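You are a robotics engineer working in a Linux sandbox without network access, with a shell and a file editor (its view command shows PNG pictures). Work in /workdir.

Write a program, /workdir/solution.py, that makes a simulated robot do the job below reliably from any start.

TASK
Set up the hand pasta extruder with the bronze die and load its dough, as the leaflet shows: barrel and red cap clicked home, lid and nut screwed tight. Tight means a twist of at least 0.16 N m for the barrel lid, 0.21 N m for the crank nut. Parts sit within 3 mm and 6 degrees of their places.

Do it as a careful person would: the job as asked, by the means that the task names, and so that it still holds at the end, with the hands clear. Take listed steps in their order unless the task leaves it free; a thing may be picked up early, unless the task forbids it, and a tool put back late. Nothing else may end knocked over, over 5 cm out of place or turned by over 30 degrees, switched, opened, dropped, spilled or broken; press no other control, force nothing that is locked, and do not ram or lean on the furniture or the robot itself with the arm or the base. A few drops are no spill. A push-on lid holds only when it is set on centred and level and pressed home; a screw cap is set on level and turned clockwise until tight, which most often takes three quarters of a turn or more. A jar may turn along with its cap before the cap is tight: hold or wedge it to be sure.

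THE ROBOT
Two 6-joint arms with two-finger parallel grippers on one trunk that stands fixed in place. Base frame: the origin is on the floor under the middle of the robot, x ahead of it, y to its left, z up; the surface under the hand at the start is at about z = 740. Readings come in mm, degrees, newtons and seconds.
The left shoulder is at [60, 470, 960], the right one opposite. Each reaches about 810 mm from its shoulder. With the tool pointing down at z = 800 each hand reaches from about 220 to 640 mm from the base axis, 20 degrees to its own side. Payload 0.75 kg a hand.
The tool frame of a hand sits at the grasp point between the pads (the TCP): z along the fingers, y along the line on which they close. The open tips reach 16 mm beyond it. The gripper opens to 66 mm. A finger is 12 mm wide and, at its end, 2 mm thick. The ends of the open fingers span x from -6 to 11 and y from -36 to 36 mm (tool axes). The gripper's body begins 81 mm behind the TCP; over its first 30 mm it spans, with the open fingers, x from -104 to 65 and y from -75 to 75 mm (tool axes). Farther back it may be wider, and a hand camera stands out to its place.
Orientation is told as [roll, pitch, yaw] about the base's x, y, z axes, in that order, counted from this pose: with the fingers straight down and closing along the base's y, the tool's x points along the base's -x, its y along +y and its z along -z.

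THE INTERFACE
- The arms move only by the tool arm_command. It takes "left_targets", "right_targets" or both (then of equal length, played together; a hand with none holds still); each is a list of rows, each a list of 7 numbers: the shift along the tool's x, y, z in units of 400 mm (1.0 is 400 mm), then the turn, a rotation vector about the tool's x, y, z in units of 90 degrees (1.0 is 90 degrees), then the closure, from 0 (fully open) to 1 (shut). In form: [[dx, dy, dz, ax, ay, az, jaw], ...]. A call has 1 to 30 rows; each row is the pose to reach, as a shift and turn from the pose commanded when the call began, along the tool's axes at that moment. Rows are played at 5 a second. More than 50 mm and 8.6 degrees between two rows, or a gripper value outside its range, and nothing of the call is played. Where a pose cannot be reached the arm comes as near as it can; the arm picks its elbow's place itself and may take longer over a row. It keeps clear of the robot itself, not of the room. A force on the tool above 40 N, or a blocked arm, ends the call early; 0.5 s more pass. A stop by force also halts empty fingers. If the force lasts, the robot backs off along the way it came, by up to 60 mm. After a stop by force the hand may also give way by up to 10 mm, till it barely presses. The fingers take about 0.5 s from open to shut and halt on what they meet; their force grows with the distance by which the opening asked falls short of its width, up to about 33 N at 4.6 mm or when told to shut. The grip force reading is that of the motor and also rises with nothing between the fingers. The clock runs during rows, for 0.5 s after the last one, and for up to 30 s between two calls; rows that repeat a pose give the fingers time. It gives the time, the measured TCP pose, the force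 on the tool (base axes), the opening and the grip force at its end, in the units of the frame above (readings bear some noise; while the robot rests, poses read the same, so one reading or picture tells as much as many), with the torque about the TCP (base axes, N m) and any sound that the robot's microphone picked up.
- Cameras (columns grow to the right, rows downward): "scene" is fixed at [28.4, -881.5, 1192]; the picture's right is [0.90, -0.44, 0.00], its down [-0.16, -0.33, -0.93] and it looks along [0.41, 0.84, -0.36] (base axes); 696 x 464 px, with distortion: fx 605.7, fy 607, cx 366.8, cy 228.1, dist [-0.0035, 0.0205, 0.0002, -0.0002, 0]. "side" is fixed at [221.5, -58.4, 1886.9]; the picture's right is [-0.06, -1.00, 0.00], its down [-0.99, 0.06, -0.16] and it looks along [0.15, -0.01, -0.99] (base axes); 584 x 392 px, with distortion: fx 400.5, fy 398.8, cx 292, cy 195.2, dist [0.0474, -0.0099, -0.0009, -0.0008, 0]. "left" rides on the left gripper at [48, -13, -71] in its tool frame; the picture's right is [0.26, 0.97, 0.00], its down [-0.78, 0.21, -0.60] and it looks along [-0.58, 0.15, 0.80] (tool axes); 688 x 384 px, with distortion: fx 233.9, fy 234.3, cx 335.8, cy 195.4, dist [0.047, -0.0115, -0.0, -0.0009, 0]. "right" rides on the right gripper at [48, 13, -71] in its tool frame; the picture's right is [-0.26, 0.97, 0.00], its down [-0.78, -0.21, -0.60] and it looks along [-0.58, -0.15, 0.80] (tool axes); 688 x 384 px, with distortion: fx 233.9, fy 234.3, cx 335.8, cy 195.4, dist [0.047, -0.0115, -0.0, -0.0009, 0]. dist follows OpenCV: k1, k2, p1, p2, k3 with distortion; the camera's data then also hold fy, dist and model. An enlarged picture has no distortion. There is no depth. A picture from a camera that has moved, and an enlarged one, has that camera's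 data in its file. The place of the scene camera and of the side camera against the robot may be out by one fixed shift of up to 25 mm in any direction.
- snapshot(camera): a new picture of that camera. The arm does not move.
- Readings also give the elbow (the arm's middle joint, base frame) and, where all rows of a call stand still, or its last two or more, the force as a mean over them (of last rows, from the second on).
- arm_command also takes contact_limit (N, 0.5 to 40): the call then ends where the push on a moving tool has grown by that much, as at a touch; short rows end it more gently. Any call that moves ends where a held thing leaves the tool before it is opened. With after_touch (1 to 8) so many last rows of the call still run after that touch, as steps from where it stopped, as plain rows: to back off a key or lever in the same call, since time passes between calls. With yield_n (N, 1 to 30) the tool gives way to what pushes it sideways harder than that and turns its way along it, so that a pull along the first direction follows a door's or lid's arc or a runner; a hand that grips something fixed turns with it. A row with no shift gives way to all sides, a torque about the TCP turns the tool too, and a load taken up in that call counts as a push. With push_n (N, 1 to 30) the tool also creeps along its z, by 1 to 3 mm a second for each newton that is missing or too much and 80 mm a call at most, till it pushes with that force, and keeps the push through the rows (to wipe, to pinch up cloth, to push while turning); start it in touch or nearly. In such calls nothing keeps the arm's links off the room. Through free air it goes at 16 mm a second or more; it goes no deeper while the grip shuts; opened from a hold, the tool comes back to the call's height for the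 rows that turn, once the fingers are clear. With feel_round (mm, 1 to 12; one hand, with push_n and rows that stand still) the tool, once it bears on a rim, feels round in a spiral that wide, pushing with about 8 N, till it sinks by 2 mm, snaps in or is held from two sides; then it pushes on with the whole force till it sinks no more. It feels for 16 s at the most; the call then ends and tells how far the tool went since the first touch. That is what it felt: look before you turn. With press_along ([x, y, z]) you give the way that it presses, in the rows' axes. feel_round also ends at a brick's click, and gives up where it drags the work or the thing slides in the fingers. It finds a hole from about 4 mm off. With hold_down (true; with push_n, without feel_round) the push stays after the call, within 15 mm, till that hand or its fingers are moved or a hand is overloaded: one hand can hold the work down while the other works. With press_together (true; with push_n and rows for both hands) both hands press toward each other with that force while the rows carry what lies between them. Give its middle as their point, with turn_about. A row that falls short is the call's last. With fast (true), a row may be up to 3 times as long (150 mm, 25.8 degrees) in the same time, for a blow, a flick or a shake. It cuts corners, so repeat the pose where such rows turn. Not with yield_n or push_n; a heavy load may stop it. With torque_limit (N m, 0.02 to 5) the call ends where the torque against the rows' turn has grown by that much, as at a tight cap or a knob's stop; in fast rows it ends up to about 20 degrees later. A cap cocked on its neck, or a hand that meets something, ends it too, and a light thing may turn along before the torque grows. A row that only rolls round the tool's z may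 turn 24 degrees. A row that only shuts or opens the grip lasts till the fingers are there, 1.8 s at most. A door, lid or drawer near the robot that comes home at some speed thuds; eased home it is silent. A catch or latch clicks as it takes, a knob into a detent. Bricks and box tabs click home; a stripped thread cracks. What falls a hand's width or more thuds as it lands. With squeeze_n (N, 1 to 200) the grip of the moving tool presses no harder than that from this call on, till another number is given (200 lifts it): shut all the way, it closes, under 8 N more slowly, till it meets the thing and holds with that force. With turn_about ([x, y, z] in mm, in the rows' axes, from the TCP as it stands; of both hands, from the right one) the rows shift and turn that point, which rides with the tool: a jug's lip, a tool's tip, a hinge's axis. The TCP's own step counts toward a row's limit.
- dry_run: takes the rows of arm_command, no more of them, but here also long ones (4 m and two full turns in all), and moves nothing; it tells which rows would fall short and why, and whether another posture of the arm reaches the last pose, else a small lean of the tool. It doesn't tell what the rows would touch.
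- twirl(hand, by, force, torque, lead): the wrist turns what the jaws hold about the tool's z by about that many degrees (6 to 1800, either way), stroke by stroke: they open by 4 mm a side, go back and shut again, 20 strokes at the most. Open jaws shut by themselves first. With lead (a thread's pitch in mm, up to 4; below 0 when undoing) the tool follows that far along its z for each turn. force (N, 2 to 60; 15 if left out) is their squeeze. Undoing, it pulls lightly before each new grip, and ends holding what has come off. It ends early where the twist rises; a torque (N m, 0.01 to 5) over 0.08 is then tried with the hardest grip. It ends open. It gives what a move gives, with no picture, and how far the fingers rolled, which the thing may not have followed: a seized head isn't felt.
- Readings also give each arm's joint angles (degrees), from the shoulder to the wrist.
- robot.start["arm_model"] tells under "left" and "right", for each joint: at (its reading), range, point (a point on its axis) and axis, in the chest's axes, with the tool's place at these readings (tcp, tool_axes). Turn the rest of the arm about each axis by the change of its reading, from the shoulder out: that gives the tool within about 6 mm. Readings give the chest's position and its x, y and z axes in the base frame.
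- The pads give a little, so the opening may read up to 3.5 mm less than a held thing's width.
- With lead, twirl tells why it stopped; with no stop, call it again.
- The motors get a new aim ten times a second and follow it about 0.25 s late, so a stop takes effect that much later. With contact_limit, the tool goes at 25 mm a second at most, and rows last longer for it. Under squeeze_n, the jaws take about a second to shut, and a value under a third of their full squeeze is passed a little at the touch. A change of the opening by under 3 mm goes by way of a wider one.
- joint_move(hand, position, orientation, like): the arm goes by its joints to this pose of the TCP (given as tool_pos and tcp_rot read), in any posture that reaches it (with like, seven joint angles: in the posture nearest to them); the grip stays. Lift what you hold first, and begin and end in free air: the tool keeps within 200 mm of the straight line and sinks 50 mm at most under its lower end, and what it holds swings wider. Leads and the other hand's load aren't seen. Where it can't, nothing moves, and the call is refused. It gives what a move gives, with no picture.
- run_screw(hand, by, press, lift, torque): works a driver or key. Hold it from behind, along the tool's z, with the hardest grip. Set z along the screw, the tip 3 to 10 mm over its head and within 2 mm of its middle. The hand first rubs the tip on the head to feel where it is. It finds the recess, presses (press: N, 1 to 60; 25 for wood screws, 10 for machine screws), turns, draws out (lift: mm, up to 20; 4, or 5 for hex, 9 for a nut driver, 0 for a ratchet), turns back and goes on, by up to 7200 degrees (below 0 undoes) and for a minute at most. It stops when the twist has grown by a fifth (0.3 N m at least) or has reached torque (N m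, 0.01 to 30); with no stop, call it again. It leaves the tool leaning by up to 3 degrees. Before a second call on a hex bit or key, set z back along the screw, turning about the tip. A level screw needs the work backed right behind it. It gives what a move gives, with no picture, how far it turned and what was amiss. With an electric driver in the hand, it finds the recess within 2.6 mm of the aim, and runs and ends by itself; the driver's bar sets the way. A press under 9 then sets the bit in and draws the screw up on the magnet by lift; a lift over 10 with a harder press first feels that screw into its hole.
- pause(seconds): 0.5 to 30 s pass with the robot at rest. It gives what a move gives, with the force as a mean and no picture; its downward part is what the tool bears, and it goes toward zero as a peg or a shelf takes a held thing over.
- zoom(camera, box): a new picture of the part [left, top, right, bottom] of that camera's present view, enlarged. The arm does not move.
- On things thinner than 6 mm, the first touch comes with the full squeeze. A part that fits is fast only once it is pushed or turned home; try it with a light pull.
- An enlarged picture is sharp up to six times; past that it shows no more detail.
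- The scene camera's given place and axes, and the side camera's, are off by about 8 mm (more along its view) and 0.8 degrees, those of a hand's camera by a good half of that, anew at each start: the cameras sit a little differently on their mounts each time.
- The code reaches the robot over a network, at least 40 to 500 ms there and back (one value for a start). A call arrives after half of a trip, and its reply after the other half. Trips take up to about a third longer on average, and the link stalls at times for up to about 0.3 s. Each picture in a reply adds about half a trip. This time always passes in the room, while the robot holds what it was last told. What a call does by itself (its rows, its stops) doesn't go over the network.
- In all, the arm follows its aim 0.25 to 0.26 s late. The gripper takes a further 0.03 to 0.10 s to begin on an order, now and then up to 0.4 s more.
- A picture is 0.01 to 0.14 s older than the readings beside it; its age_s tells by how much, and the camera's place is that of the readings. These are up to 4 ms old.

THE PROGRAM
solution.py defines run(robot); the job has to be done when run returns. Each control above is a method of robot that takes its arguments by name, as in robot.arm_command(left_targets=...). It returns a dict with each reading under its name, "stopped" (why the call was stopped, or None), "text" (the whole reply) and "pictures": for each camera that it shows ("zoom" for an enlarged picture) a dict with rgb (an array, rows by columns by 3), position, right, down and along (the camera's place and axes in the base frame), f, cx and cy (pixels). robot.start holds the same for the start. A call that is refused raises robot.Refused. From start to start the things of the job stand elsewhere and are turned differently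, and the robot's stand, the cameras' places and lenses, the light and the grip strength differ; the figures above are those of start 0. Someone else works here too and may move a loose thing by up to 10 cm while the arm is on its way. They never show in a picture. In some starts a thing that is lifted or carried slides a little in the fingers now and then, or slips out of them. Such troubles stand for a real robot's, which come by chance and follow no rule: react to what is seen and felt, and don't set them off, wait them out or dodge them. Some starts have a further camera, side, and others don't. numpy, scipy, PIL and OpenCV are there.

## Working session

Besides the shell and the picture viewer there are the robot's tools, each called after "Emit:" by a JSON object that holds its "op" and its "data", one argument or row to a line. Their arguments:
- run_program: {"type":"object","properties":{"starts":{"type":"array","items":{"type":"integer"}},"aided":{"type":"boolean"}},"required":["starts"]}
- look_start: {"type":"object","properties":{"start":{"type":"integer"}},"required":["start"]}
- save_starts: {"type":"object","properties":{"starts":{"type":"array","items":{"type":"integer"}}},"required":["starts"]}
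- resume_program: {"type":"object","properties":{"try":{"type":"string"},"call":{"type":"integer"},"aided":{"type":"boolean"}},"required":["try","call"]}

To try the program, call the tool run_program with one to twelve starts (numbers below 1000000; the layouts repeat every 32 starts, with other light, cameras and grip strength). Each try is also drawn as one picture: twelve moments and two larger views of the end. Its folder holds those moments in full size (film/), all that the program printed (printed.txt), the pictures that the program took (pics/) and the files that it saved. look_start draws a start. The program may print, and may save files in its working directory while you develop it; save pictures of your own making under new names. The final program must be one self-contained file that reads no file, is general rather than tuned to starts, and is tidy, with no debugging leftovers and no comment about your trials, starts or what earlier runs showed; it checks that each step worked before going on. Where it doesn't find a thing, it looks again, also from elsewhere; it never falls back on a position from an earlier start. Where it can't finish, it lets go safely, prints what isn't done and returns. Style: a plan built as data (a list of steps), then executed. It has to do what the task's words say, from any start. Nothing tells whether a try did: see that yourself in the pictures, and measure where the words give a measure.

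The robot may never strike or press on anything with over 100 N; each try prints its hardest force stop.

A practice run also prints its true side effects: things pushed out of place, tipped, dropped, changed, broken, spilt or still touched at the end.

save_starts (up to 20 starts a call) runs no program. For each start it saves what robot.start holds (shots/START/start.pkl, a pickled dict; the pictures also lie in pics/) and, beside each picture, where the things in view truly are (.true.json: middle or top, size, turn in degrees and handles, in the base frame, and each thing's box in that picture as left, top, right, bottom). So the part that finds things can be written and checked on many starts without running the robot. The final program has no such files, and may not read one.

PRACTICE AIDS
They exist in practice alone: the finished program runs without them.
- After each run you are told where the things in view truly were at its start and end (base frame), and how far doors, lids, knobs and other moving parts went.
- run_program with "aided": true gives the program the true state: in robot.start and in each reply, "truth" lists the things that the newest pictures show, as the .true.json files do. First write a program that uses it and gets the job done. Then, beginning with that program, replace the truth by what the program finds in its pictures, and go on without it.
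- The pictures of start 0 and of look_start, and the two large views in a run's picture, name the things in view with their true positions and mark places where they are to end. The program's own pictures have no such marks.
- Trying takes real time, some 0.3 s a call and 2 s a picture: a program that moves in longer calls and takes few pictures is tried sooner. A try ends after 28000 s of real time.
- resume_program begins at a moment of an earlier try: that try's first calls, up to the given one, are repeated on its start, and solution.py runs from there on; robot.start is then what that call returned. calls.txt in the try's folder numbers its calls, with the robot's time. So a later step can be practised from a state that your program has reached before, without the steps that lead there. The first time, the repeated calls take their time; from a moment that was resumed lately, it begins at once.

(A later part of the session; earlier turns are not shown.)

```bash
cd /workdir; cat src/85_fitting.py
```

```text
# ---------------------------------------------------------------- fitting a part

HOVER = 14.0
PLAY = {"barrel": loose(0.15, 0.15, 1, 1), "auger": loose(0.2, 0.15, 0.2, 4), "crank": loose(0.5, 0.3, 2, 3),
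        "wire arm": loose(0.2, 0.2, 1, 4)}
LEVERS = ("wire arm", "crank")
AUGER_SEAT = shift(z=14)


def measure(cell, views, part, play, least=0.4):
    """Fits all that is built so far, and one more part, to the views. Returns how well that part is confirmed.

    A poor fit is tried again with a wider reach; one that is confirmed by less than `least` is discarded.
    """
    built, auger = list(dict.fromkeys(cell.built + [part])), cell["auger"]
    if cell["lid"] in cell.built:    # the lid keeps the auger close to the barrel's axis
        auger.local = AUGER_SEAT @ turn("z", bearing(auger.local[:, 0]))
    free = {thing: PLAY[thing.name] for thing in built if thing.name in PLAY} | {part: doubt(part, *play)}
    cameras = {view.camera: CAMERA_DOUBT for view in views}
    before = {body: body.local for body in free | cameras}
    fits = []
    start = part.pose  #dev
    for scale, reaches, enough in ((0.5, (1.8,), 0.93), (1, (4, 2), 0.75), (4, (7, 5, 3, 2), 0.73),
                                   (6, (13, 9, 5, 3, 2), 0.73), (0.5, (2,), 0))[:4 + (min(play) >= 1)]:
        if not enough:
            hunt(views, part)
        fit(list(itertools.product(views, built)), {body: scale * free[body] for body in free} | cameras,
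            (*reaches, 1, 0.6))
        support = confirmed(views, [part])
        worth = np.mean([confirmed([view], [part], 0.15) for view in views]) + confirmed(views, built) - len(fits) / 100
        unsure = [body for body in free if body.name in LEVERS and body is not part and confirmed(views, [body]) < SEEN]
        fits.append((worth, support, {body: body.local for body in before if body not in unsure}))
        for body in before:
            body.local = before[body]
        if max(fits, key=first)[1] > enough:
            break
    _, support, best = max(fits, key=first)
    for body in best if support >= least else ():
        body.local = best[body]
    log('  measure', part.name, gap(start, part.pose), 'sup', *[f[1] for f in fits], f"lean {lean(cell['barrel'].pose):.1f}" if cell['barrel'].rides else '', *[b.name for b in free if b not in best]); show('m' + part.name, views, [part] + [b for b in built if b is not part])  #dev
    return support


def look_on(hand, points, distance, tools, ignore):
    """Takes the other hand to where it sees the points from the side while this one works at the given poses."""
    other, across = hand.other, (points.mean(0) - hand.camera.pose[:3, 3]) * [1, 1, 0]
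    ghosts = [body for tool in tools + [tools[0] @ shift(z=-STAND_OFF)] for body in hand.ghost(tool)]
    other.open()
    other.travel(other.vantage(points, distance, 20, across, ignore=ignore, avoid=ghosts))


class Put:
    """The step of putting a part on its seat, given in the frame of its base.

    `catches` are the heights over the seat at which it may catch on its way down; `radius` is that of the joint.
    If it has to click, it is pressed with each of the `forces` until it does. It may end `leeway` mm off its seat
    and tilted by `slant` degrees.
    """

    DROOP = 0    # degrees by which it tips when it is let go

    def __init__(self, part, base, seat, catches, radius, forces=(), way=None, leeway=2.3, slant=4.5):
        self.leeway, self.slant = np.ones(3) * leeway, slant
        self.names, self.seat, self.catches, self.radius, self.forces = (part, base), seat, catches, radius, forces
        self.way = np.array(way or [shift(z=catches[0] / 2), shift(z=catches[0] + 25)])

    @property
    def goal(self):
        return self.base.pose @ self.seat

    @property
    def height(self):
        return gap(self.goal, self.part.pose)[2]

    def joint(self, height):
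        """Points round the place where the part's foot is at a given height."""
        rim = [(self.radius, 0, height + z) for z in (-20, -10, -3, 5, 14, 25)]
        return carry(self.goal @ turn("z", ALL_ROUND[::6]), rim).reshape(-1, 3)

    def __call__(self, cell):
        self.cell, (self.part, self.base) = cell, (cell[name] for name in self.names)
        if self.part in cell.missing:
            self.seek()
        if self.part.rides is self.base or self.miss < 1 and (not self.forces or self.clicked):
            return self.part.ride(self.base)
        self.offer()
        try:
            self.insert()
            self.press()
        except Trouble:
            for step in self.way[self.way[:, 2, 3] > self.height]:
                bring(self.hand, step @ self.goal)
            raise
        release(self.hand)
        self.verify()

    @property
    def miss(self):
        """How far the part is from its seat, as a share of what is allowed."""
        off, period, middle = inv(self.goal) @ self.part.pose, self.part.kind.period, self.part.shape.middle
        shifts, spin = [off[:3, 3]], 0
        if self.part.name not in ("auger", *LEVERS):
            shifts, spin = shifts + [carry(off, middle) - middle], period and wrap(bearing(off[:, 0]), period)
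        return max(norm(shifts / self.leeway, axis=1).max(), lean(off) / self.slant, abs(spin) / 4)

    @property
    def clicked(self):
        return self.cell.heard.rfind("snap") > self.cell.heard.rfind("pop")

    @property
    def astray(self):
        return norm(gap(self.goal, self.part.pose)[:2])

    def seek(self):
        """Looks for a part that was lost: on its seat, if it was lost near it, else on the table."""
        part = self.part
        if self.astray < 40:
            poses = [self.goal @ shift(z=height) for height in (0, 4, *self.catches)] + [part.pose]
            points = carry(np.array(poses), part.kind.probes).reshape(-1, 3)
            for slope in (40, 60):
                views = look_with_both(self.cell, points, 230, slope, [part])
                if match(views, part, (3, 5, 10, 10), poses, 0.3) and hunt(views, part, least=SEEN):
                    return self.cell.note(part)
                part.pose = poses[-1]
        find_again(self.cell, part)

    def offer(self):
        """Brings the part over its seat, with the other hand's camera looking on."""
        part, there = self.part, self.astray < 15 and self.height > -8
        self.hand = hand = fetch(self.cell, part, self.goal, self.way, np.array([shift(z=3)]) if there else None)
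        if there and self.astray < 15:
            self.seat = min(part.kind.twins(self.seat), key=lambda seat: norm(self.base.pose @ seat - part.pose))
        else:
            self.seat = inv(self.base.pose) @ best_twin(hand, self.goal, self.way)[0]
            go(hand, self.way[-1] @ self.goal @ inv(part.local))
        tool = self.goal @ inv(part.local)
        look_on(hand, self.joint(self.catches[-1]), 200, [tool, self.way[0] @ tool], [part])
        check_hold(hand)

    def views(self, points):
        """Views of the part and of some points from both hands."""
        hand = self.hand
        views = [looker.zoom(np.r_[self.part.points, points], 8) for looker in (hand, hand.other)]
        if self.part.shape.radius > 45:
            views.append(hand.other.zoom(points, 8))
            views[-1].camera = views[-2].camera
        return views

    def gauge(self):
        """Measures the held part against those that it is to join."""
        views = self.views(np.r_[self.joint(self.height), self.joint(self.catches[-1])])
        if measure(self.cell, views, self.part, IN_HAND, SEEN) < SEEN:
            check_hold(self.hand)
            measure(self.cell, views, self.part, IN_HAND)

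    def get_past(self, catch):
        """Lowers the part past a place where it may catch; if it does, lifts it and aims anew."""
        hand, part, offset = self.hand, self.part, np.zeros(2)
        for attempt in itertools.count():
            if self.height < max(catch - 5, catch / 2):
                return
            if attempt == 8:
                raise Trouble(f"the {part.name} does not go on")
            if attempt:
                bring(hand, shift(*offset) @ self.goal @ shift(z=catch + HOVER), 6, via=[shift(z=6) @ part.pose])
                self.gauge()
            edge = shift(*offset) @ self.goal @ shift(z=catch)
            bring(hand, edge @ shift(z=-9), 3, via=[edge @ shift(z=0.6 * (self.height - catch))])
            self.gauge()
            miss = gap(self.goal @ shift(z=self.height), part.pose)
            log('  peck', catch, self.height, miss, 'offset', offset)  #dev
            offset = np.clip(self.cell.random.normal(offset - 0.6 * miss[:2], 0.2 * attempt), -3.5, 3.5)

    def insert(self):
        """Lowers the part to its seat, or to where it has to be pressed."""
        for catches in [self.catches] + [self.catches[-1:]] * 2:
            bring(self.hand, self.goal @ shift(z=catches[0] + HOVER), 6)
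            self.gauge()
            for catch in catches:
                self.get_past(catch)
            if self.height > 1:
                bring(self.hand, self.goal @ shift(z=-1), 4)
                self.gauge()
            log('  down', gap(self.goal, self.part.pose))  #dev
            if self.height < (7.5 if self.forces else 4.5):
                return
        raise Trouble(f"the {self.part.name} jams")

    def press(self):
        for force in self.forces:
            if self.clicked:
                break
            bring(self.hand, self.goal, 3, force * DOWN)
            log('  press', force, gap(self.goal, self.part.pose))  #dev

    def verify(self, allowed=1.0):
        """Measures the part that has been let go. If it seems amiss, both hands have a second look."""
        part, cell = self.part, self.cell
        part.ride(self.base)
        for again in (False, True):
            part.local = self.seat @ turn("y", self.DROOP)
            points = np.r_[part.points, self.joint(0)]
            views = look_with_both(cell, points, 200, 30, [part]) if again else self.views(self.joint(0))
            support = measure(cell, views, part, (1, 2, 2, 3))
            log('  VERIFY', part.name, gap(self.goal, part.pose), self.miss, support, brief(part.name))  #dev
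            home = not self.forces or self.clicked or self.height < 1 and "snap" in cell.heard
            if support >= 0.5 and self.miss < allowed and home:
                return
        part.ride(None)
        cell.note(part, found=bool(support >= SEEN))
        raise Trouble(f"the {part.name} is not on its seat")


class Key(Put):
    """The step of putting the crank on the auger's square, pointing to the left and toward the robot."""

    DROOP = 5

    def offer(self):
        seats = self.base.kind.twins(self.seat)
        self.seat = seats[np.abs(wrap(bearing((self.base.pose @ seats)[:, :, 0]) - 125)).argmin()]
        super().offer()


class Load(Put):
    """The step of letting a ball go in the funnel's mouth, so that it comes to lie at a given height in the hopper."""

    def __init__(self, part, height):
        super().__init__(part, "barrel", HOPPER @ shift(z=133), (6,), 26)
        self.rest = HOPPER @ shift(z=height)

    def insert(self):
        hand, poses = self.hand, self.goal @ np.array([shift(z=-depth) for depth in range(14)])
        self.gauge()
        postures = hand.linkage.joints(poses @ inv(self.part.local))
        clear = hand.room(postures, self.cell.but(self.part), hand.grip.opening) > 3
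        bring(hand, poses[np.minimum.accumulate(clear[1:]).sum()], 5)
        log('  down', gap(self.goal, self.part.pose))  #dev

    def loaded(self):
        """Looks down the hopper for the ball."""
        part, last = self.part, self.part.pose
        part.ride(self.base)
        part.local = self.rest
        top = part.points[part.points[:, 2] > part.middle[2]]
        view = look_at(self.cell, top, 200, 90, ignore=[part]).zoom(top, 20)
        there = bool(measure(self.cell, [view], part, (1.5, 2, 0.1, 0.1)) > 0.5)
        log('  VERIFY', part.name, gap(self.base.pose @ self.rest, part.pose), there, true('ball'))  #dev
        self.cell.note(part, there)
        if not there:
            part.ride(None)
            part.pose = last
        return there

    def seek(self):
        if not (self.astray < 40 and self.loaded()):
            find_again(self.cell, self.part)

    def verify(self):
        if not self.loaded():
            raise Trouble(f"the {self.part.name} is not in the hopper")


class Balance(Put):
    """The step of standing the pusher on the dough.

    It leans if the top ball lies askew. It is then put in anew, and its foot rolls the ball against that lean.
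    """

    def offer(self):
        self.sideways = unit(self.part.pose[:3, 2] * [1, 1, 0]) * (self.astray < 15)
        self.leeway += 0.1 * self.sideways.any()
        super().offer()

    def press(self):
        if self.sideways.any():
            stops = [shift(*side * self.sideways + up * UP) @ self.goal
                     for side, up in ((0, 5), (3, 5), (3, -2), (-3, -2))]
            bring(self.hand, shift(*-self.sideways - UP) @ self.goal, 2, via=stops)
            log('  roll', self.sideways, gap(self.goal, self.part.pose))  #dev


# ---------------------------------------------------------------- turning things

def workable(hand, path, things, opening):
    """Which postures of a path are in easy reach, clear of the things, and near the one before."""
    fine = hand.linkage.slack(path) > 4
    if fine.any():
        fine[fine] = hand.room(path[fine], things, opening) > 1
    fine[1:] &= ~(np.abs(np.diff(path, axis=0)).max(1) > 20)
    return fine


def lead(cell, part, knob, angle):
    """Takes a swinging part's knob loosely between the left fingers and leads it to an angle on the stand."""
    hand, stand = cell.hands[0], cell["stand"]
    axis = shift(*part.pose[:3, 3]) @ turn("z", bearing(stand.pose[:, 0]))
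    start = angle + wrap(bearing((inv(axis) @ part.pose)[:, 0]) - angle)
    angles = np.linspace(start, angle, int(abs(start - angle) / 5) + 2)
    choices = []
    for heading, tilt in itertools.product((0, 165, 180, 195, 210), range(20, 76, 5)):
        tool = pointing(knob.place, heading, tilt) @ shift(-2, 0, -4)
        paths = [hand.linkage.joints(axis @ turn("z", angles) @ tool @ shift(z=-back)) for back in (0, STAND_OFF)]
        if all(workable(hand, path, cell.but(part), knob.opening).all() for path in paths):
            choices.append((hand.strain(np.array(paths)).max() - tilt / 20 + (wrap(heading, 180) / 25) ** 2, tool))
    if not choices:
        raise Trouble(f"the {part.name} cannot be led round")
    tool = min(choices, key=first)[1]
    log('lead', start, 180 - lean(tool), bearing(tool[:, 2]))  #dev
    park(hand.other)
    go(hand, axis @ turn("z", start) @ tool @ shift(z=-STAND_OFF))
    hand.engage(knob)
    close_in(hand, axis @ turn("z", start) @ tool, 4)
    hand.open(knob.width + 2)
    swing(hand, axis, tool, angle, 3)
    hub = part.rides if part.rides.name in PLAY else part
    hub.local = hub.local @ turn("z", angle - start)


class Screw:
    """The step of screwing the lid down, stroke by stroke. It runs freely for about `run` degrees."""

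    FIRM = 0.55    # a reading of the twist in N m that leaves a good margin over the joints' friction

    def __init__(self, part, seat, pitch, run):
        self.name, self.seat, self.pitch, self.run = part, seat, pitch, run

    def __call__(self, cell):
        self.cell, self.part = cell, cell[self.name]
        part, grip = self.part, self.part.kind.grips[0]
        self.hand, self.tool, low, high = self.prepare()
        hand, middle = self.hand, (low + high) / 2
        log('screw', hand.side, 180 - lean(self.tool), low, high)  #dev
        hand.travel(hand.linkage.joints(self.pose(middle) @ shift(z=-STAND_OFF)))
        hand.engage(grip)
        close_in(hand, self.pose(middle))
        while self.run > 10:
            self.regrip(high)
            angle = min(high - low, self.run)
            self.run -= angle
            try:
                swing(hand, self.axis, self.tool, high - angle, 7, torque_limit=0.45)
            except Stopped:
                self.run = min(self.run, 2 * angle)
            self.sink(angle)
            hand.open(grip.opening)
        self.tighten(low, high)
        swing(hand, self.axis, self.tool, middle, 7)
        release(hand)
        support = measure(cell, [hand.zoom(part.points, 25)], part, (0.1, 1.5, 0.1, 0.1))
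        log('  VERIFY', part.name, part.local[2, 3] - self.seat, support, brief(part.name, 'auger', 'barrel'))  #dev
        if support < 0.55 or abs(part.local[2, 3] - self.seat) > 2:
            raise Trouble(f"the {part.name} is not down")

    def prepare(self):
        stroke = self.best_stroke(self.cell.hands)
        park(stroke[0].other)
        return stroke

    @property
    def axis(self):
        return self.cell["stand"].pose @ shift(z=self.part.pose[2, 3] - TABLE)

    @property
    def off_plumb(self):
        return (self.part.pose - self.axis)[:2, 3]

    def pose(self, heading):
        return self.axis @ turn("z", heading) @ self.tool

    def sink(self, angle):
        self.part.local = shift(z=max(self.part.local[2, 3] - self.pitch * angle / 360, self.seat))

    def best_stroke(self, hands, avoid=()):
        """The hand, its tool pose and its lowest and highest heading for the best stroke round the part."""
        grip, headings, strokes = self.part.kind.grips[0], np.arange(-150, 151, 2.5), []
        things = self.cell.but(self.part) + list(avoid)
        for hand, tool in itertools.product(hands, grip.poses[(TILTS >= 30) & (TILTS <= 90), 0]):
            paths = [hand.linkage.joints(self.axis @ turn("z", headings) @ tool @ shift(z=-back)) for back in (0, 25)]
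            fine = np.all([workable(hand, path, things, grip.opening) for path in paths], 0)
            fine &= np.abs(headings - bearing((self.axis - hand.linkage.shoulder)[:, 3])) < 70
            for low, high in stretches(fine):
                way_in = self.axis @ turn("z", headings[(low + high) // 2]) @ tool @ RETREAT
                if workable(hand, hand.linkage.joints(way_in), things, grip.opening).all():
                    worth = min(headings[high] - headings[low], 120) + lean(tool) / 4
                    strokes.append((worth, hand, tool, headings[low], headings[high]))
        if not strokes:
            raise Trouble(f"the {self.name} is out of reach")
        return max(strokes, key=first)[1:]

    def regrip(self, heading):
        """Swings the open fingers round to a heading and shuts them on the part where it is seen."""
        hand, part, offset = self.hand, self.part, np.zeros(3)
        for attempt in range(5):
            axis = shift(*offset) @ shift(*self.off_plumb) @ self.axis
            if attempt:
                swing(hand, axis, self.tool, heading - 20, 7)
            swing(hand, axis, self.tool, heading - 2 * attempt, 7)
            if measure(self.cell, [hand.zoom(part.points, 20)], part, (0.05, 0.1, 0.1, 0.1)) < 0.5:
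                raise Trouble(f"the {part.name} is not on its thread")
            miss = gap(hand.tool.pose, shift(*self.off_plumb) @ self.pose(heading))[:3]
            log('  stroke', self.run, miss, brief(part.name, 'auger'))  #dev
            if norm(miss) < 3 + 0.6 * attempt:
                return grasp(hand, part)
            offset += np.clip(0.4 * miss, -2, 2)
        raise Trouble(f"the {hand.side} hand does not get there")

    def tighten(self, low, high):
        """Turns on by small steps until the twist is firm."""
        hand = self.hand
        for _ in range(int(600 / (high - low))):
            self.regrip(high)
            for heading in np.arange(high - 4, low, -4):
                hand.glide(self.pose(heading))
                self.sink(4)
                log('  tighten', heading, hand.reply['torque'][2], hand.width, brief(self.name))  #dev
                if hand.reply["torque"][2] > self.FIRM:
                    return hand.open(hand.grip.opening)
            hand.open(hand.grip.opening)
        raise Trouble(f"the {self.name} does not get tight")


class ScrewNut(Screw):
    """The step of screwing the nut down while the other hand keeps the crank, and so the auger, from turning."""

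    PROOF = (0.08, 0.12, 0.2), (0, 0.018, 0.054)    # twists in N m, and what share of a proof one step at each gives

    def __init__(self, *thread):
        super().__init__(*thread)
        self.proof = 0.0

    def __call__(self, cell):
        super().__call__(cell)
        release(self.hand.other)

    def prepare(self):
        left, right = self.cell.hands
        lead(self.cell, self.cell["crank"], CRANK_KNOB, CRANK_END + 3)
        return self.best_stroke([right], left.bodies)

    def tighten(self, low, high):
        """Turns on to the thread's end, where the fingers slide on the nut.

        How far the crank pushes the other hand aside tells the twist, less the friction of the auger; so the lower
        that reads, the longer the turning goes on. The turning hand pushes back with the same force, so that the
        barrel is not levered out of its ring.
        """
        hand, holder, crank = self.hand, self.hand.other, self.cell["crank"]
        rest, push = holder.tool.pose, -crank.pose[:3, 1]
        high = min(high, bearing(crank.pose[:, 0]) + 15)
        low = max(low, high - 55)
        for _ in range(int(1100 / (high - low))):
            self.regrip(high)
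            force = 0.0
            for heading in np.arange(high - 9, low, -9):
                hand.glide(shift(*hand.softness @ push * force) @ self.pose(heading))
                self.sink(9)
                yielded = gap(rest, holder.tool.pose)[:3] @ push / (push @ holder.softness @ push)
                force = np.clip(yielded + min(2 * yielded, 0.8), 0, 4)
                self.proof += np.interp(force * HANDLE[0, 3] / 1000, *self.PROOF)
                log('  tighten', heading, force * .086, self.proof, hand.reply['torque'][2], hand.width, brief(self.name, 'auger'))  #dev
                if hand.width < hand.grip.width - 2.2:
                    break
            hand.glide(self.pose(heading + 3 * force))
            hand.open(hand.grip.opening)
            if self.proof > 1:
                return
        raise Trouble("the nut does not get tight")


CRANK_KNOB, CRANK_END = Grip((86.5, 0, 42), 21.8, play=12), 90.0
WIRE_KNOB, WIRE_END = Grip((134.6, 0, 12), 14.8, play=10), 164.5
```

```bash
cd /workdir; cat src/87_checking.py src/90_plan.py
```

```text
# ---------------------------------------------------------------- before and after the fitting

def putting_steps():
    return [step for _, step in PLAN if isinstance(step, Put)]


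def bring_out(cell):
    """Moves the parts to the front that the growing extruder would wall in before their turn has come."""
    steps = putting_steps()
    parts, walled = [cell[step.names[0]] for step in steps], []
    things, lying = list(cell.things), [part.pose for part in parts]
    cell.things[:] = [thing for thing in things if thing not in parts]
    sooner = [least_of(efforts(cell, part, part.pose, LIFT)) for part in parts]
    for step, part, now in zip(steps, parts, sooner):
        later = least_of(efforts(cell, part, part.pose, LIFT))
        walled += [part] * bool(later > max(now + 2, HARD - 2))
        if later > 4: log('walled', part.name, now, later)  #dev
        part.pose = cell[step.names[1]].pose @ step.seat
        cell.note(part)
    cell.things[:] = things
    for part, pose in zip(parts, lying):
        part.pose = pose
    for part in walled:
        make_room(cell, part, part.pose, LIFT)
        set_aside(cell, part)


def measure_plumb(cell, views):
    """How far the top of the extruder stands off the ring's axis."""
    if measure(cell, views, cell["barrel"], (0.15, 0.3, 2, 1)) < 0.5:
        raise Trouble("the extruder is not made out")
    offset = (cell["nut"].middle + cell["lid"].middle)[:2] / 2 - cell["stand"].pose[:2, 3]
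    log('  plumb', offset, brief('nut'))  #dev
    return offset


def straighten(cell, within=1.6):
    """Sets the barrel upright by its lid, as the work on it may have tilted it. Returns how often it had to."""
    step, points = Screw("lid", 0, 0, 0), np.concatenate([cell[name].points for name in ("barrel", "nut", "pan")])
    step.cell, step.part = cell, cell["lid"]
    for attempt in range(4):
        if norm(measure_plumb(cell, look_with_both(cell, points, 280, 35, cell.built))) < within + 0.2 * attempt:
            return attempt
        hand, step.tool, low, high = step.prepare()
        pose = step.pose((low + high) / 2)
        go(hand, shift(*step.off_plumb) @ pose @ shift(z=-STAND_OFF))
        look_on(hand, points, 280, [pose], cell.built)
        hand.engage(step.part.kind.grips[0])
        close_in(hand, shift(*step.off_plumb) @ pose)
        grasp(hand, step.part)
        aim, offset, gain = np.zeros(2), np.zeros(2), 0
        for round_ in range(8):
            hand.glide(shift(*aim) @ pose, 2, 14 * DOWN)
            last, offset = offset, measure_plumb(cell, [looker.zoom(points, 10) for looker in cell.hands])
            if norm(offset) < 0.9 + 0.1 * round_:
                break
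            stuck = offset @ last > 0.7 * last @ last
            gain = min(0.5 + stuck * (gain - 0.1), 1.3)
            aim = np.clip(gap(pose, hand.tool.pose)[:2] - gain * offset, -10, 10)
        release(hand)
    raise Trouble("the barrel stays tilted")


def sight_swing(cell, part, knob):
    """Finds the angle on the stand at which a swinging part stands."""
    for span in (30, 90, 180):
        poses = shift(*part.pose[:3, 3]) @ turn("z", bearing(part.pose[:, 0]) + np.arange(-span, span))
        points = carry(poses[::span // 6], [knob.place + 24 * UP, knob.place * [1, 1, 0], (0, 0, 0)]).reshape(-1, 3)
        views = look_with_both(cell, points, 260, 55, [part])
        if match(views, part, (1, 1, 2, 3), [sweep(part, views, poses, 0)[1]], 0.65):
            return bearing((inv(cell["stand"].pose) @ part.pose)[:, 0])
    raise Trouble(f"the {part.name} is not made out")


def align(cell, within=2.6):
    """Leads the crank and the wire arm to where the leaflet shows them."""
    for part, knob, end in ((cell["crank"], CRANK_KNOB, CRANK_END), (cell["wire arm"], WIRE_KNOB, WIRE_END)):
        aim = end
        for attempt in range(6):
            miss = wrap(sight_swing(cell, part, knob) - end)
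            log('align', miss, brief(part.name))  #dev
            if abs(miss) < min(within + 0.35 * attempt, 4.5):
                break
            aim -= np.clip(0.7 * miss, -3.5, 3.5) if attempt else 0.6 * np.sign(miss)
            lead(cell, part, knob, aim)
            release(cell.hands[0])
        else:
            raise Trouble(f"the {part.name} stays askew")


def check_all(cell):
    """Looks the finished extruder over and puts right what has been disturbed since it was fitted."""
    steps = [step for step in putting_steps() if step.part.name in ("pan", "funnel", "pusher")]
    for step in steps:
        step(cell)
    for _ in range(3):
        align(cell, 4)
        if not straighten(cell, 2.5):
            break
    for step in steps:
        step.verify(1.2)


def stand_back(cell):
    for hand in cell.hands:
        park(hand)
# ---------------------------------------------------------------- the plan

PLAN = [
    ("look over the table and calibrate the arms", get_bearings),
    ("find the parts", survey),
    ("bring out the parts that lie close behind the stand", bring_out),
    ("slide the pan under the ring", Put("pan", "stand", shift(-8.6, 0, RAILS) @ turn("z", 90), (4.5,), 55,
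                                         way=[shift(z=18), shift(-50, 0, 18), shift(-105, 0, 20)], slant=1.5)),
    ("hang the wire arm on the post", Put("wire arm", "stand", POST @ shift(z=52.2) @ turn("z", WIRE_END), (31.1,), 9)),
    ("lay the bronze die in the ring", Put("die", "stand", shift(z=69.3), (21.7,), 30)),
    ("click the red cap on the post", Put("cap", "stand", POST @ shift(z=72.6), (10.3,), 9, forces=(6, 10, 14, 20))),
    ("click the barrel into the ring", Put("barrel", "stand", shift(z=77) @ turn("z", -90), (14,), 32,
                                           forces=(12, 16, 20, 26))),
    ("set the funnel on the hopper", Put("funnel", "barrel", HOPPER @ shift(z=97), (8,), 25)),
    ("lower the auger into the barrel", Put("auger", "barrel", AUGER_SEAT @ turn("z", 135), (136,), 26, leeway=2.8)),
    ("set the lid on the barrel", Put("lid", "barrel", shift(z=147.1), (55, 29.5, 9), 30)),
    ("screw the lid tight", Screw("lid", 138.1, 3, 1050)),
    ("put the crank on the auger", Key("crank", "auger", shift(z=155.1), (33.7, 20.5), 11, leeway=4, slant=9)),
    ("set the nut on the auger", Put("nut", "auger", shift(z=183.1), (5.3,), 14)),
    ("screw the nut tight", ScrewNut("nut", 176.7, 1, 2190)),
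    ("turn the crank and the wire arm to their places", align),
    ("stand the barrel upright", straighten),
    ("load the first dough ball", Load("first ball", 31)),
    ("load the second dough ball", Load("second ball", 59.5)),
    ("put the pusher on the dough", Balance("pusher", "barrel", HOPPER @ shift(z=87), (46, 18), 26,
                                            leeway=(2.2, 2.2, 4.5))),
    ("check the whole extruder", check_all),
    ("take the hands away", stand_back),
]
ATTEMPTS = 10
MISHAPS = (Trouble, ValueError, IndexError, cv2.error)    # the last three: a reckoning failed on odd data


def free_hands(cell):
    for hand in cell.hands * 3:
        with contextlib.suppress(*MISHAPS):
            let_go(hand)


def carry_out(cell, text, step):
    """Does a step, starting it anew after each mishap. Returns the last trouble if it never works."""
    cell.heard = ""
    for hand in cell.hands:
        hand.tried.clear()
    for _ in range(ATTEMPTS):
        try:
            for hand in cell.hands:
                let_go(hand)
            step(cell)
            return None
        except MISHAPS as trouble:
            last = trouble
            print(f"While trying to {text}: {trouble}.")
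            mishap(cell, trouble)  #dev
            free_hands(cell)
    return last


def run(robot):
    cv2.setNumThreads(1)
    cell = Cell(robot)
    for done, (text, step) in enumerate(PLAN):
        log('STEP', text)  #dev
        trouble = carry_out(cell, text, step)
        save(cell, text)  #dev
        if trouble:
            carry_out(cell, *PLAN[-1])
            print(f"Could not {text}: {trouble}.")
            print("Not done: " + "; ".join(text for text, _ in PLAN[done:]) + ".")
            return
    print("The extruder is set up and loaded.")
```

```bash
cd /workdir; cat src/80_handling.py
```

```text
# ---------------------------------------------------------------- choosing grips

STAND_OFF = 70.0
RETREAT = np.array([shift(z=-back) for back in np.linspace(0, STAND_OFF, 15)])
LIFT = np.array([shift(z=15), shift(z=50)])
SLANTED_LIFTS = [np.array([shift(*carry(turn("z", heading), (out, 0, up)) * share) for share in (0.3, 1)])
                 for out, up in ((30, 45), (60, 30), (90, 15)) for heading in range(0, 360, 45)]
TURNING_LOAD = 140000    # a part's bulk, in points of its skin, times its lever at which it may turn in the fingers
GRAZE = 3.0    # how much larger than the hand its model of spheres is
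EASY = 9.0    # the effort above which a part had better be set down and taken anew
HARD = 8.0    # the effort at one end of a move above which it is worth making room


def effort(hand, part, pose, way, grip, tools, margin=20):
    """What it costs to take or leave the part at a pose, for tool poses in its frame; infinite if it cannot be done.

    `way` lists the shifts by which the held part passes on its way from that pose.
    """
    empty = [pose @ tools @ shift(z=-back) for back in (0, 8, 20, 40, STAND_OFF)]
    postures = hand.linkage.joints(np.array(empty + [step @ pose @ tools for step in way]))
    costs = hand.strain(postures, margin).max(0) + (lean(empty[0] @ turn("x", 180)) / 60) ** 2
    costs[np.ptp(postures, axis=0).max(-1) > 60] = np.inf
    levers = np.cross(pose[:3, :3] @ (part.kind.centre - grip.place), UP)
    costs += np.abs(empty[0][..., :3, 1] @ levers * len(part.shape.skin) / TURNING_LOAD) ** 3
    for tried in hand.tried:
        costs += 5 * np.exp(-(((empty[0] - tried) / [0.7, 0.7, 0.7, 30]) ** 2).sum((-1, -2)))
    room, ghost = np.full(costs.shape, 30.0), Part(part.name, pose)
    floor = min(TABLE, ghost.points[:, 2].min())
    for k, batch in enumerate(postures):
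        fit_so_far = np.isfinite(costs) & (room > -GRAZE)
        if fit_so_far.any():
            free = hand.room(batch[fit_so_far], hand.cell.but(part), grip.opening)
            if k < len(empty):
                free = np.minimum(free, 4 * hand.room(batch[fit_so_far], [ghost], grip.opening, floor) - 1)
            room[fit_so_far] = np.minimum(room[fit_so_far], free)
    return np.where(room > -GRAZE, costs + 8 / np.maximum(room, 1) + 6 * np.maximum(1 - room, 0), np.inf)


def efforts(cell, part, pose, way, alike=False):
    """The efforts for both hands and all grips; with `alike`, any pose that looks like this one will do."""
    table, period = {}, part.kind.period
    for hand, grip in itertools.product(cell.hands, part.kind.grips):
        twins = part.kind.twins(np.eye(4)) if alike and period else np.eye(4)[None]
        costs = effort(hand, part, pose, way, grip, twins[:, None, None] @ grip.poses, 20 if alike else 12).min(0)
        table[hand, grip] = costs.min(1, keepdims=True) if alike and not period else costs
    return table


def least_of(table):
    return min(costs.min() for costs in table.values())


def cheapest(taking, leaving):
    """The (cost, hand, grip, tool pose) that does best for both ends of a move."""
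    choices = []
    for (hand, grip), costs in taking.items():
        costs = costs + leaving[hand, grip] + grip.cost
        best = np.unravel_index(costs.argmin(), costs.shape)
        choices.append((costs[best], hand, grip, grip.poses[best]))
    return min(choices, key=first)


def best_twin(hand, goal, way):
    """Of the poses that look like the goal, the one to which the held part is brought most easily, and the effort.

    If none seems possible, it is the one that leaves the most room and reach.
    """
    part = hand.held
    twins = part.kind.twins(np.eye(4))
    costs, spare = effort(hand, part, goal, way, hand.grip, twins @ inv(part.local)), np.inf
    for pose in (goal, way[-1] @ goal):
        postures = hand.linkage.joints(pose @ twins @ inv(part.local))
        room = hand.room(postures, hand.cell.but(part), hand.grip.opening, TABLE)
        spare = np.minimum(spare, np.minimum(room, hand.linkage.slack(postures)))
    costs = np.minimum(costs, 200 - spare + np.nan_to_num(np.abs(postures - hand.joints).max(1)) / 30)
    return goal @ twins[costs.argmin()], costs.min()


def way_up(cell, part):
    """The shifts by which a part is lifted: straight up, or out from under what overhangs it."""
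    def room(lift):
        path = part.points + np.outer(np.linspace(0, 1, 9), lift[-1, :3, 3])[:, None]
        away = np.min([thing.distance(path.reshape(-1, 3)) for thing in cell.but(part)], 0).reshape(9, -1).min(1)
        return min(away[1:].min() - min(away[0], 6), -0.5)

    return LIFT if room(LIFT) == -0.5 else max([LIFT] + SLANTED_LIFTS, key=room)


def free_places(cell, part, shunned=(), rest=np.eye(4)):
    """Poses for a part at roomy places on the table, before the stand and to either side of it."""
    front = cell["stand"].pose[0, 3] + TOP_MIDDLE[0] - TOP_HALF[0]
    rest = part.kind.centred(rest)
    reach = norm(carry(rest, part.shape.skin)[:, :2], axis=1).max() + 5
    grid = np.array(list(itertools.product(np.arange(front + reach + 25, 520, 10), np.arange(-450, 451, 10.0))))
    others = np.concatenate([thing.points for thing in cell.things if thing is not part])
    room = cKDTree(others[:, :2]).query(grid)[0] - reach
    for thing in shunned:
        room[norm(grid - thing.middle[:2], axis=1) < thing.shape.radius + reach + 40] = -999
    spots = []
    for wish in ((330, 0), (380, -130), (380, 130), (400, -280), (400, 280)):
        k = (np.minimum(room, 55) - 0.2 * norm(grid - wish, axis=1)).argmax()
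        if room[k] > 12 and all(norm(grid[k] - spot) > 50 for spot in spots):
            spots.append(grid[k])
    yaws = range(0, 360 if 1 < lean(rest) < 179 else part.kind.period or 1, 45)
    return [shift(*spot, TABLE) @ turn("z", yaw) @ rest for spot in spots for yaw in yaws]


def tippy(part):
    """Whether a part hardly stands by itself, so that it had better be laid down or not let go at all."""
    return part.name == "barrel"


def stopover(cell, part, taking, leaving=None, shunned=()):
    """The (effort, first move, pose) of the best way to the goal by way of a place on the table."""
    best = (np.inf, None, None)
    for rest in part.kind.rests[2::-1] if tippy(part) else [np.eye(4)]:
        for pose in free_places(cell, part, shunned, rest):
            onward = 30 * (tippy(part) and lean(rest) < 1)
            if onward < best[0]:
                onward += cheapest(efforts(cell, part, pose, LIFT), leaving or dict.fromkeys(taking, 0))[0]
            if onward < best[0]:
                move = cheapest(taking, efforts(cell, part, pose, LIFT, True))
                best = min(best, (move[0] + onward, move, pose), key=first)
            if best[0] < EASY + least_of(taking):
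                return best
    return best


def turnover(cell, part, taking):
    """Like a stopover, for an overturned part: it is let go where it tips onto its foot, or else laid on its side."""
    best = (np.inf, None, None)
    tipped = [part.kind.lowered(turn("y", tip) @ turn("z", side))
              for tip in (35, 75) for side in range(0, part.kind.period or 1, 90)]
    for rest in sorted(tipped + part.kind.rests[1:], key=lean):
        for pose in free_places(cell, part, rest=rest) if lean(rest) < min(lean(part.pose) - 30, 10 * best[0]) else ():
            move = cheapest(taking, efforts(cell, part, pose, LIFT, True))
            best = min(best, (move[0] + lean(rest) / 10, move, pose), key=first)
    return best


def best_pivot(cell, part, taking, leaving):
    """Like a stopover, but for a part that is not let go: the hand tilts round it, by the angle given last."""
    best = (np.inf, None, None, None)
    usable = [key for key in taking if np.isfinite(taking[key].min(0) + leaving[key].min(0)).any()]
    for pose, (hand, grip) in itertools.product(free_places(cell, part), usable):
        halfway = effort(hand, part, pose, LIFT, grip, grip.poses)
        for heading in range(halfway.shape[1]):
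            for low, high in stretches(np.isfinite(halfway[:, heading])):
                legs = [(costs[hand, grip] + halfway)[low:high + 1, heading] for costs in (taking, leaving)]
                start, end = low + np.argmin(legs, 1)
                move = (np.min(legs, 1).sum() + grip.cost, hand, grip, grip.poses[start, heading])
                best = min(best, (move[0], move, pose, TILTS[end] - TILTS[start]), key=first)
        if best[0] < EASY:
            break
    return best


# ---------------------------------------------------------------- handling a part

def close_in(hand, pose, within=2.5):
    """Moves the fingers along their length to a pose, and again with a corrected aim if they miss it."""
    offset, away = np.zeros(3), norm(gap(hand.tool.pose, pose)[:3])
    for attempt in range(3):
        if attempt:
            hand.glide(shift(*offset) @ pose @ shift(z=-25), 8)
        hand.glide(shift(*offset) @ pose, 8, via=[] if attempt else [pose @ shift(z=-0.6 * away)])
        miss = gap(hand.tool.pose, pose)[:3]
        log('  close in', miss)  #dev
        if norm(miss) < within + attempt:
            return
        offset += np.clip(0.6 * miss, -2.5, 2.5)
    raise Trouble(f"the {hand.side} hand does not get there")


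def grasp(hand, part):
    hand.shut(hand.grip.squeeze)
    if not -5 < hand.width - hand.grip.width < 2.5:
        raise Trouble(f"the {part.name} is not between the fingers")


def take(hand, part, grip, tool, lift):
    """Lifts a part with the tool at a given pose in its frame, unless it is no longer where it was."""
    planned = part.pose @ tool
    hand.tried.append(planned)
    go(hand, planned @ shift(z=-STAND_OFF))
    hand.open()
    if not sight(hand, part, at_rest(part)):
        hand.cell.note(part, found=False)
        return False
    moved = gap(planned, part.pose @ tool)
    log('take', part.name, hand.side, 'tilt', 180 - lean(tool), 'moved', moved)  #dev
    if norm(moved) < 8:
        hand.engage(grip)
        close_in(hand, part.pose @ tool)
        grasp(hand, part)
        hand.held, part.home = part, part.pose
        part.ride(hand.tool)
        part.local = shift(y=-carry(part.local, grip.place)[1]) @ part.local
        bring(hand, lift @ part.pose)
        check_hold(hand)
    return hand.held is part


def bring(hand, pose, pace=8.0, wrench=None, via=()):
    """Moves the held part straight to a pose, or by way of others."""
    grip = inv(hand.held.local)
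    hand.glide(pose @ grip, pace, wrench, [stop @ grip for stop in via])


def swing(hand, axis, tool, end, pace, **options):
    """Takes the tool, given in the frame `axis`, round that frame's z axis to an angle."""
    start = end + wrap(bearing((inv(axis) @ hand.tool.pose @ inv(tool))[:, 0]) - end)
    hand.trace(axis @ turn("z", np.linspace(start, end, 120)) @ tool, abs(end - start) / pace, **options)


def check_hold(hand):
    """Measures how the part sits in the fingers, in which it may have slid or turned. In doubt both hands look."""
    part, other = hand.held, hand.other
    if hand.width > hand.grip.width - 8:
        view, pads = hand.zoom(part.points, 18), hand.tool.pose @ shift(2, 0, 8)
        if match([view], part, IN_HAND, spun(part), 0.78):
            return
        if other.unseen(part.points, other.tool.pose, [part]) > 0.4 or norm(part.middle - other.tool.middle) > 450:
            other.open()
            other.travel(other.vantage(part.points, 280, 30, part.middle - view.eye, ignore=[part]))
        if hunt([view, other.zoom(part.points, 35)], part, pads, 0.5):
            return
    raise Trouble(f"the {part.name} has slipped")


def release(hand):
    """Opens the fingers and draws them back."""
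    if hand.held:
        hand.held.ride(None)
    opening, hand.held, hand.grip = hand.grip.opening, None, None
    hand.open(min(max(opening, hand.width + 6), 66))
    poses = hand.tool.pose @ RETREAT
    slack = hand.linkage.slack(hand.linkage.joints(poses))
    hand.glide(poses[np.minimum.accumulate(slack) >= min(slack[0], -2)][-1], 10)


def lower(hand, pose):
    """Stands the held part at a pose on the table, even if it cannot be made out in the fingers."""
    part = hand.held
    go(hand, LIFT[-1] @ pose @ inv(part.local))
    with contextlib.suppress(Trouble):
        check_hold(hand)
    bring(hand, shift(z=15) @ pose)
    bring(hand, shift(z=-2) @ pose, 3)
    log('  set down', gap(pose, part.pose))  #dev


def set_down(hand, pose):
    """Leaves the held part at a pose on the table. If it may tip or roll from there, it is listed as missing."""
    part = hand.held
    lower(hand, pose)
    release(hand)
    part.pose = pose
    hand.cell.note(part, found=bool(lean(pose) < 5 or tippy(part)))


def pivot(hand, pose, angle):
    """Stands the held part on the table, tilts the hand round it in a light pinch, and lifts it again."""
    part = hand.held
    lower(hand, pose)
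    park(hand.other)
    hand.shut(3)
    axis, pose = hand.tool.pose @ shift(*carry(part.local, hand.grip.place)) @ turn("x", 90), part.pose
    try:
        swing(hand, axis, inv(axis) @ hand.tool.pose, angle, 2.5)
    finally:
        part.pose = pose
    log('  pivot', angle, carry(part.local, hand.grip.place), hand.width, hand.reply['grasp_force'])  #dev
    grasp(hand, part)
    bring(hand, LIFT[-1] @ pose)
    check_hold(hand)


def make_room(cell, part, pose, way, alike=False):
    """The efforts for a part at a pose, after moving off any loose parts that bar the way there."""
    def difficulty(gone):
        for other in gone:
            cell.things.remove(other)
        table, load = efforts(cell, part, pose, way, alike), carry(way @ pose, part.kind.probes).reshape(-1, 3)
        hit = alike and any(other.distance(load).min() < 6 for other in cell.loose_parts(part))
        for other in gone:
            cell.note(other)
        return min(least_of(table), 50) + 50 * hit, table

    now, table = difficulty([])
    if now < HARD:
        return table
    barring = cell.loose_parts(Part(part.name, pose))[:6]
    enough = max(difficulty(barring)[0] + 3, HARD)
    for other in barring[::-1] if now > enough else ():
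        if difficulty([thing for thing in barring if thing is not other])[0] < enough:
            barring.remove(other)
    for other in barring if now > enough else ():
        set_aside(cell, other, Part(part.name, way[-1] @ pose))
    return difficulty([])[1]


def set_aside(cell, part, *shunned):
    for _ in range(4):
        if part in cell.missing:
            find_again(cell, part)
        taking = efforts(cell, part, part.pose, LIFT)
        cost, move, pose = stopover(cell, part, taking, shunned=[part, *shunned])
        log('aside', part.name, cost)  #dev
        if np.isinf(cost):
            break
        if take(move[1], part, *move[2:], LIFT[-1]):
            return set_down(move[1], best_twin(move[1], pose, LIFT)[0])
    raise Trouble(f"the {part.name} cannot be moved aside")


def fetch(cell, part, goal, way, lift=None):
    """Takes up a part in a grip in which it can be brought to the goal. Returns the hand."""
    leaving = make_room(cell, part, goal, way, True)
    for _ in range(8):
        if part in cell.missing:
            find_again(cell, part)
        lift = way_up(cell, part) if lift is None else lift
        taking = make_room(cell, part, part.pose, lift)
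        move = cheapest(taking, leaving)
        plans = [(move[0], move, None, None)]
        if move[0] > (EASY if len(lift) > 1 else 50):
            plans += [best_pivot(cell, part, taking, leaving) if tippy(part) else
                      (*stopover(cell, part, taking, leaving), None)]
        if min(plans, key=first)[0] > least_of(taking) + 20:
            if tippy(part):
                plans = [(*stopover(cell, part, taking), None)]
            elif lean(part.pose) > 60:
                plans += [(*turnover(cell, part, taking), None)]
        cost, move, pose, angle = min(plans, key=first)
        log('fetch', part.name, *[p[0] for p in plans], *([] if pose is None else [pose[:2, 3], bearing(pose[:, 0]), angle]), '' if lift is LIFT else lift[-1, :3, 3])  #dev
        if np.isinf(cost):
            raise Trouble(f"there is no way to grip the {part.name}")
        hand = move[1]
        if take(hand, part, *move[2:], lift[-1]):
            if angle:
                pivot(hand, pose, angle)
            if pose is None or angle is not None:
                return hand
            set_down(hand, best_twin(hand, pose, LIFT)[0])
        lift = None
    raise Trouble(f"the {part.name} could not be taken")


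def put_away(hand):
    """Sets the held part down where it lay, or else in whatever way its place in the fingers allows."""
    part, cell, choices = hand.held, hand.cell, []
    places = [place for rest in part.kind.rests for place in free_places(cell, part, rest=rest)]
    for place in [part.home] * bool(part.home[2, 3] < TABLE + 45) + places:
        pose, cost = best_twin(hand, place, LIFT)
        choices.append((cost + lean(pose) / 10 + cell.random.uniform(1, 5) * (place is not part.home), pose))
    set_down(hand, min(choices, key=first)[1])


def let_go(hand):
    """Frees a hand after a mishap: what it still holds is put away, what it has lost is listed as missing."""
    part = hand.held
    if part:
        with contextlib.suppress(Stopped):
            hand.wait(8)
        if hand.width > 3 or sight(hand, part, IN_HAND):
            put_away(hand)
        else:
            hand.cell.note(part, found=False)
    if hand.grip:
        release(hand)
```

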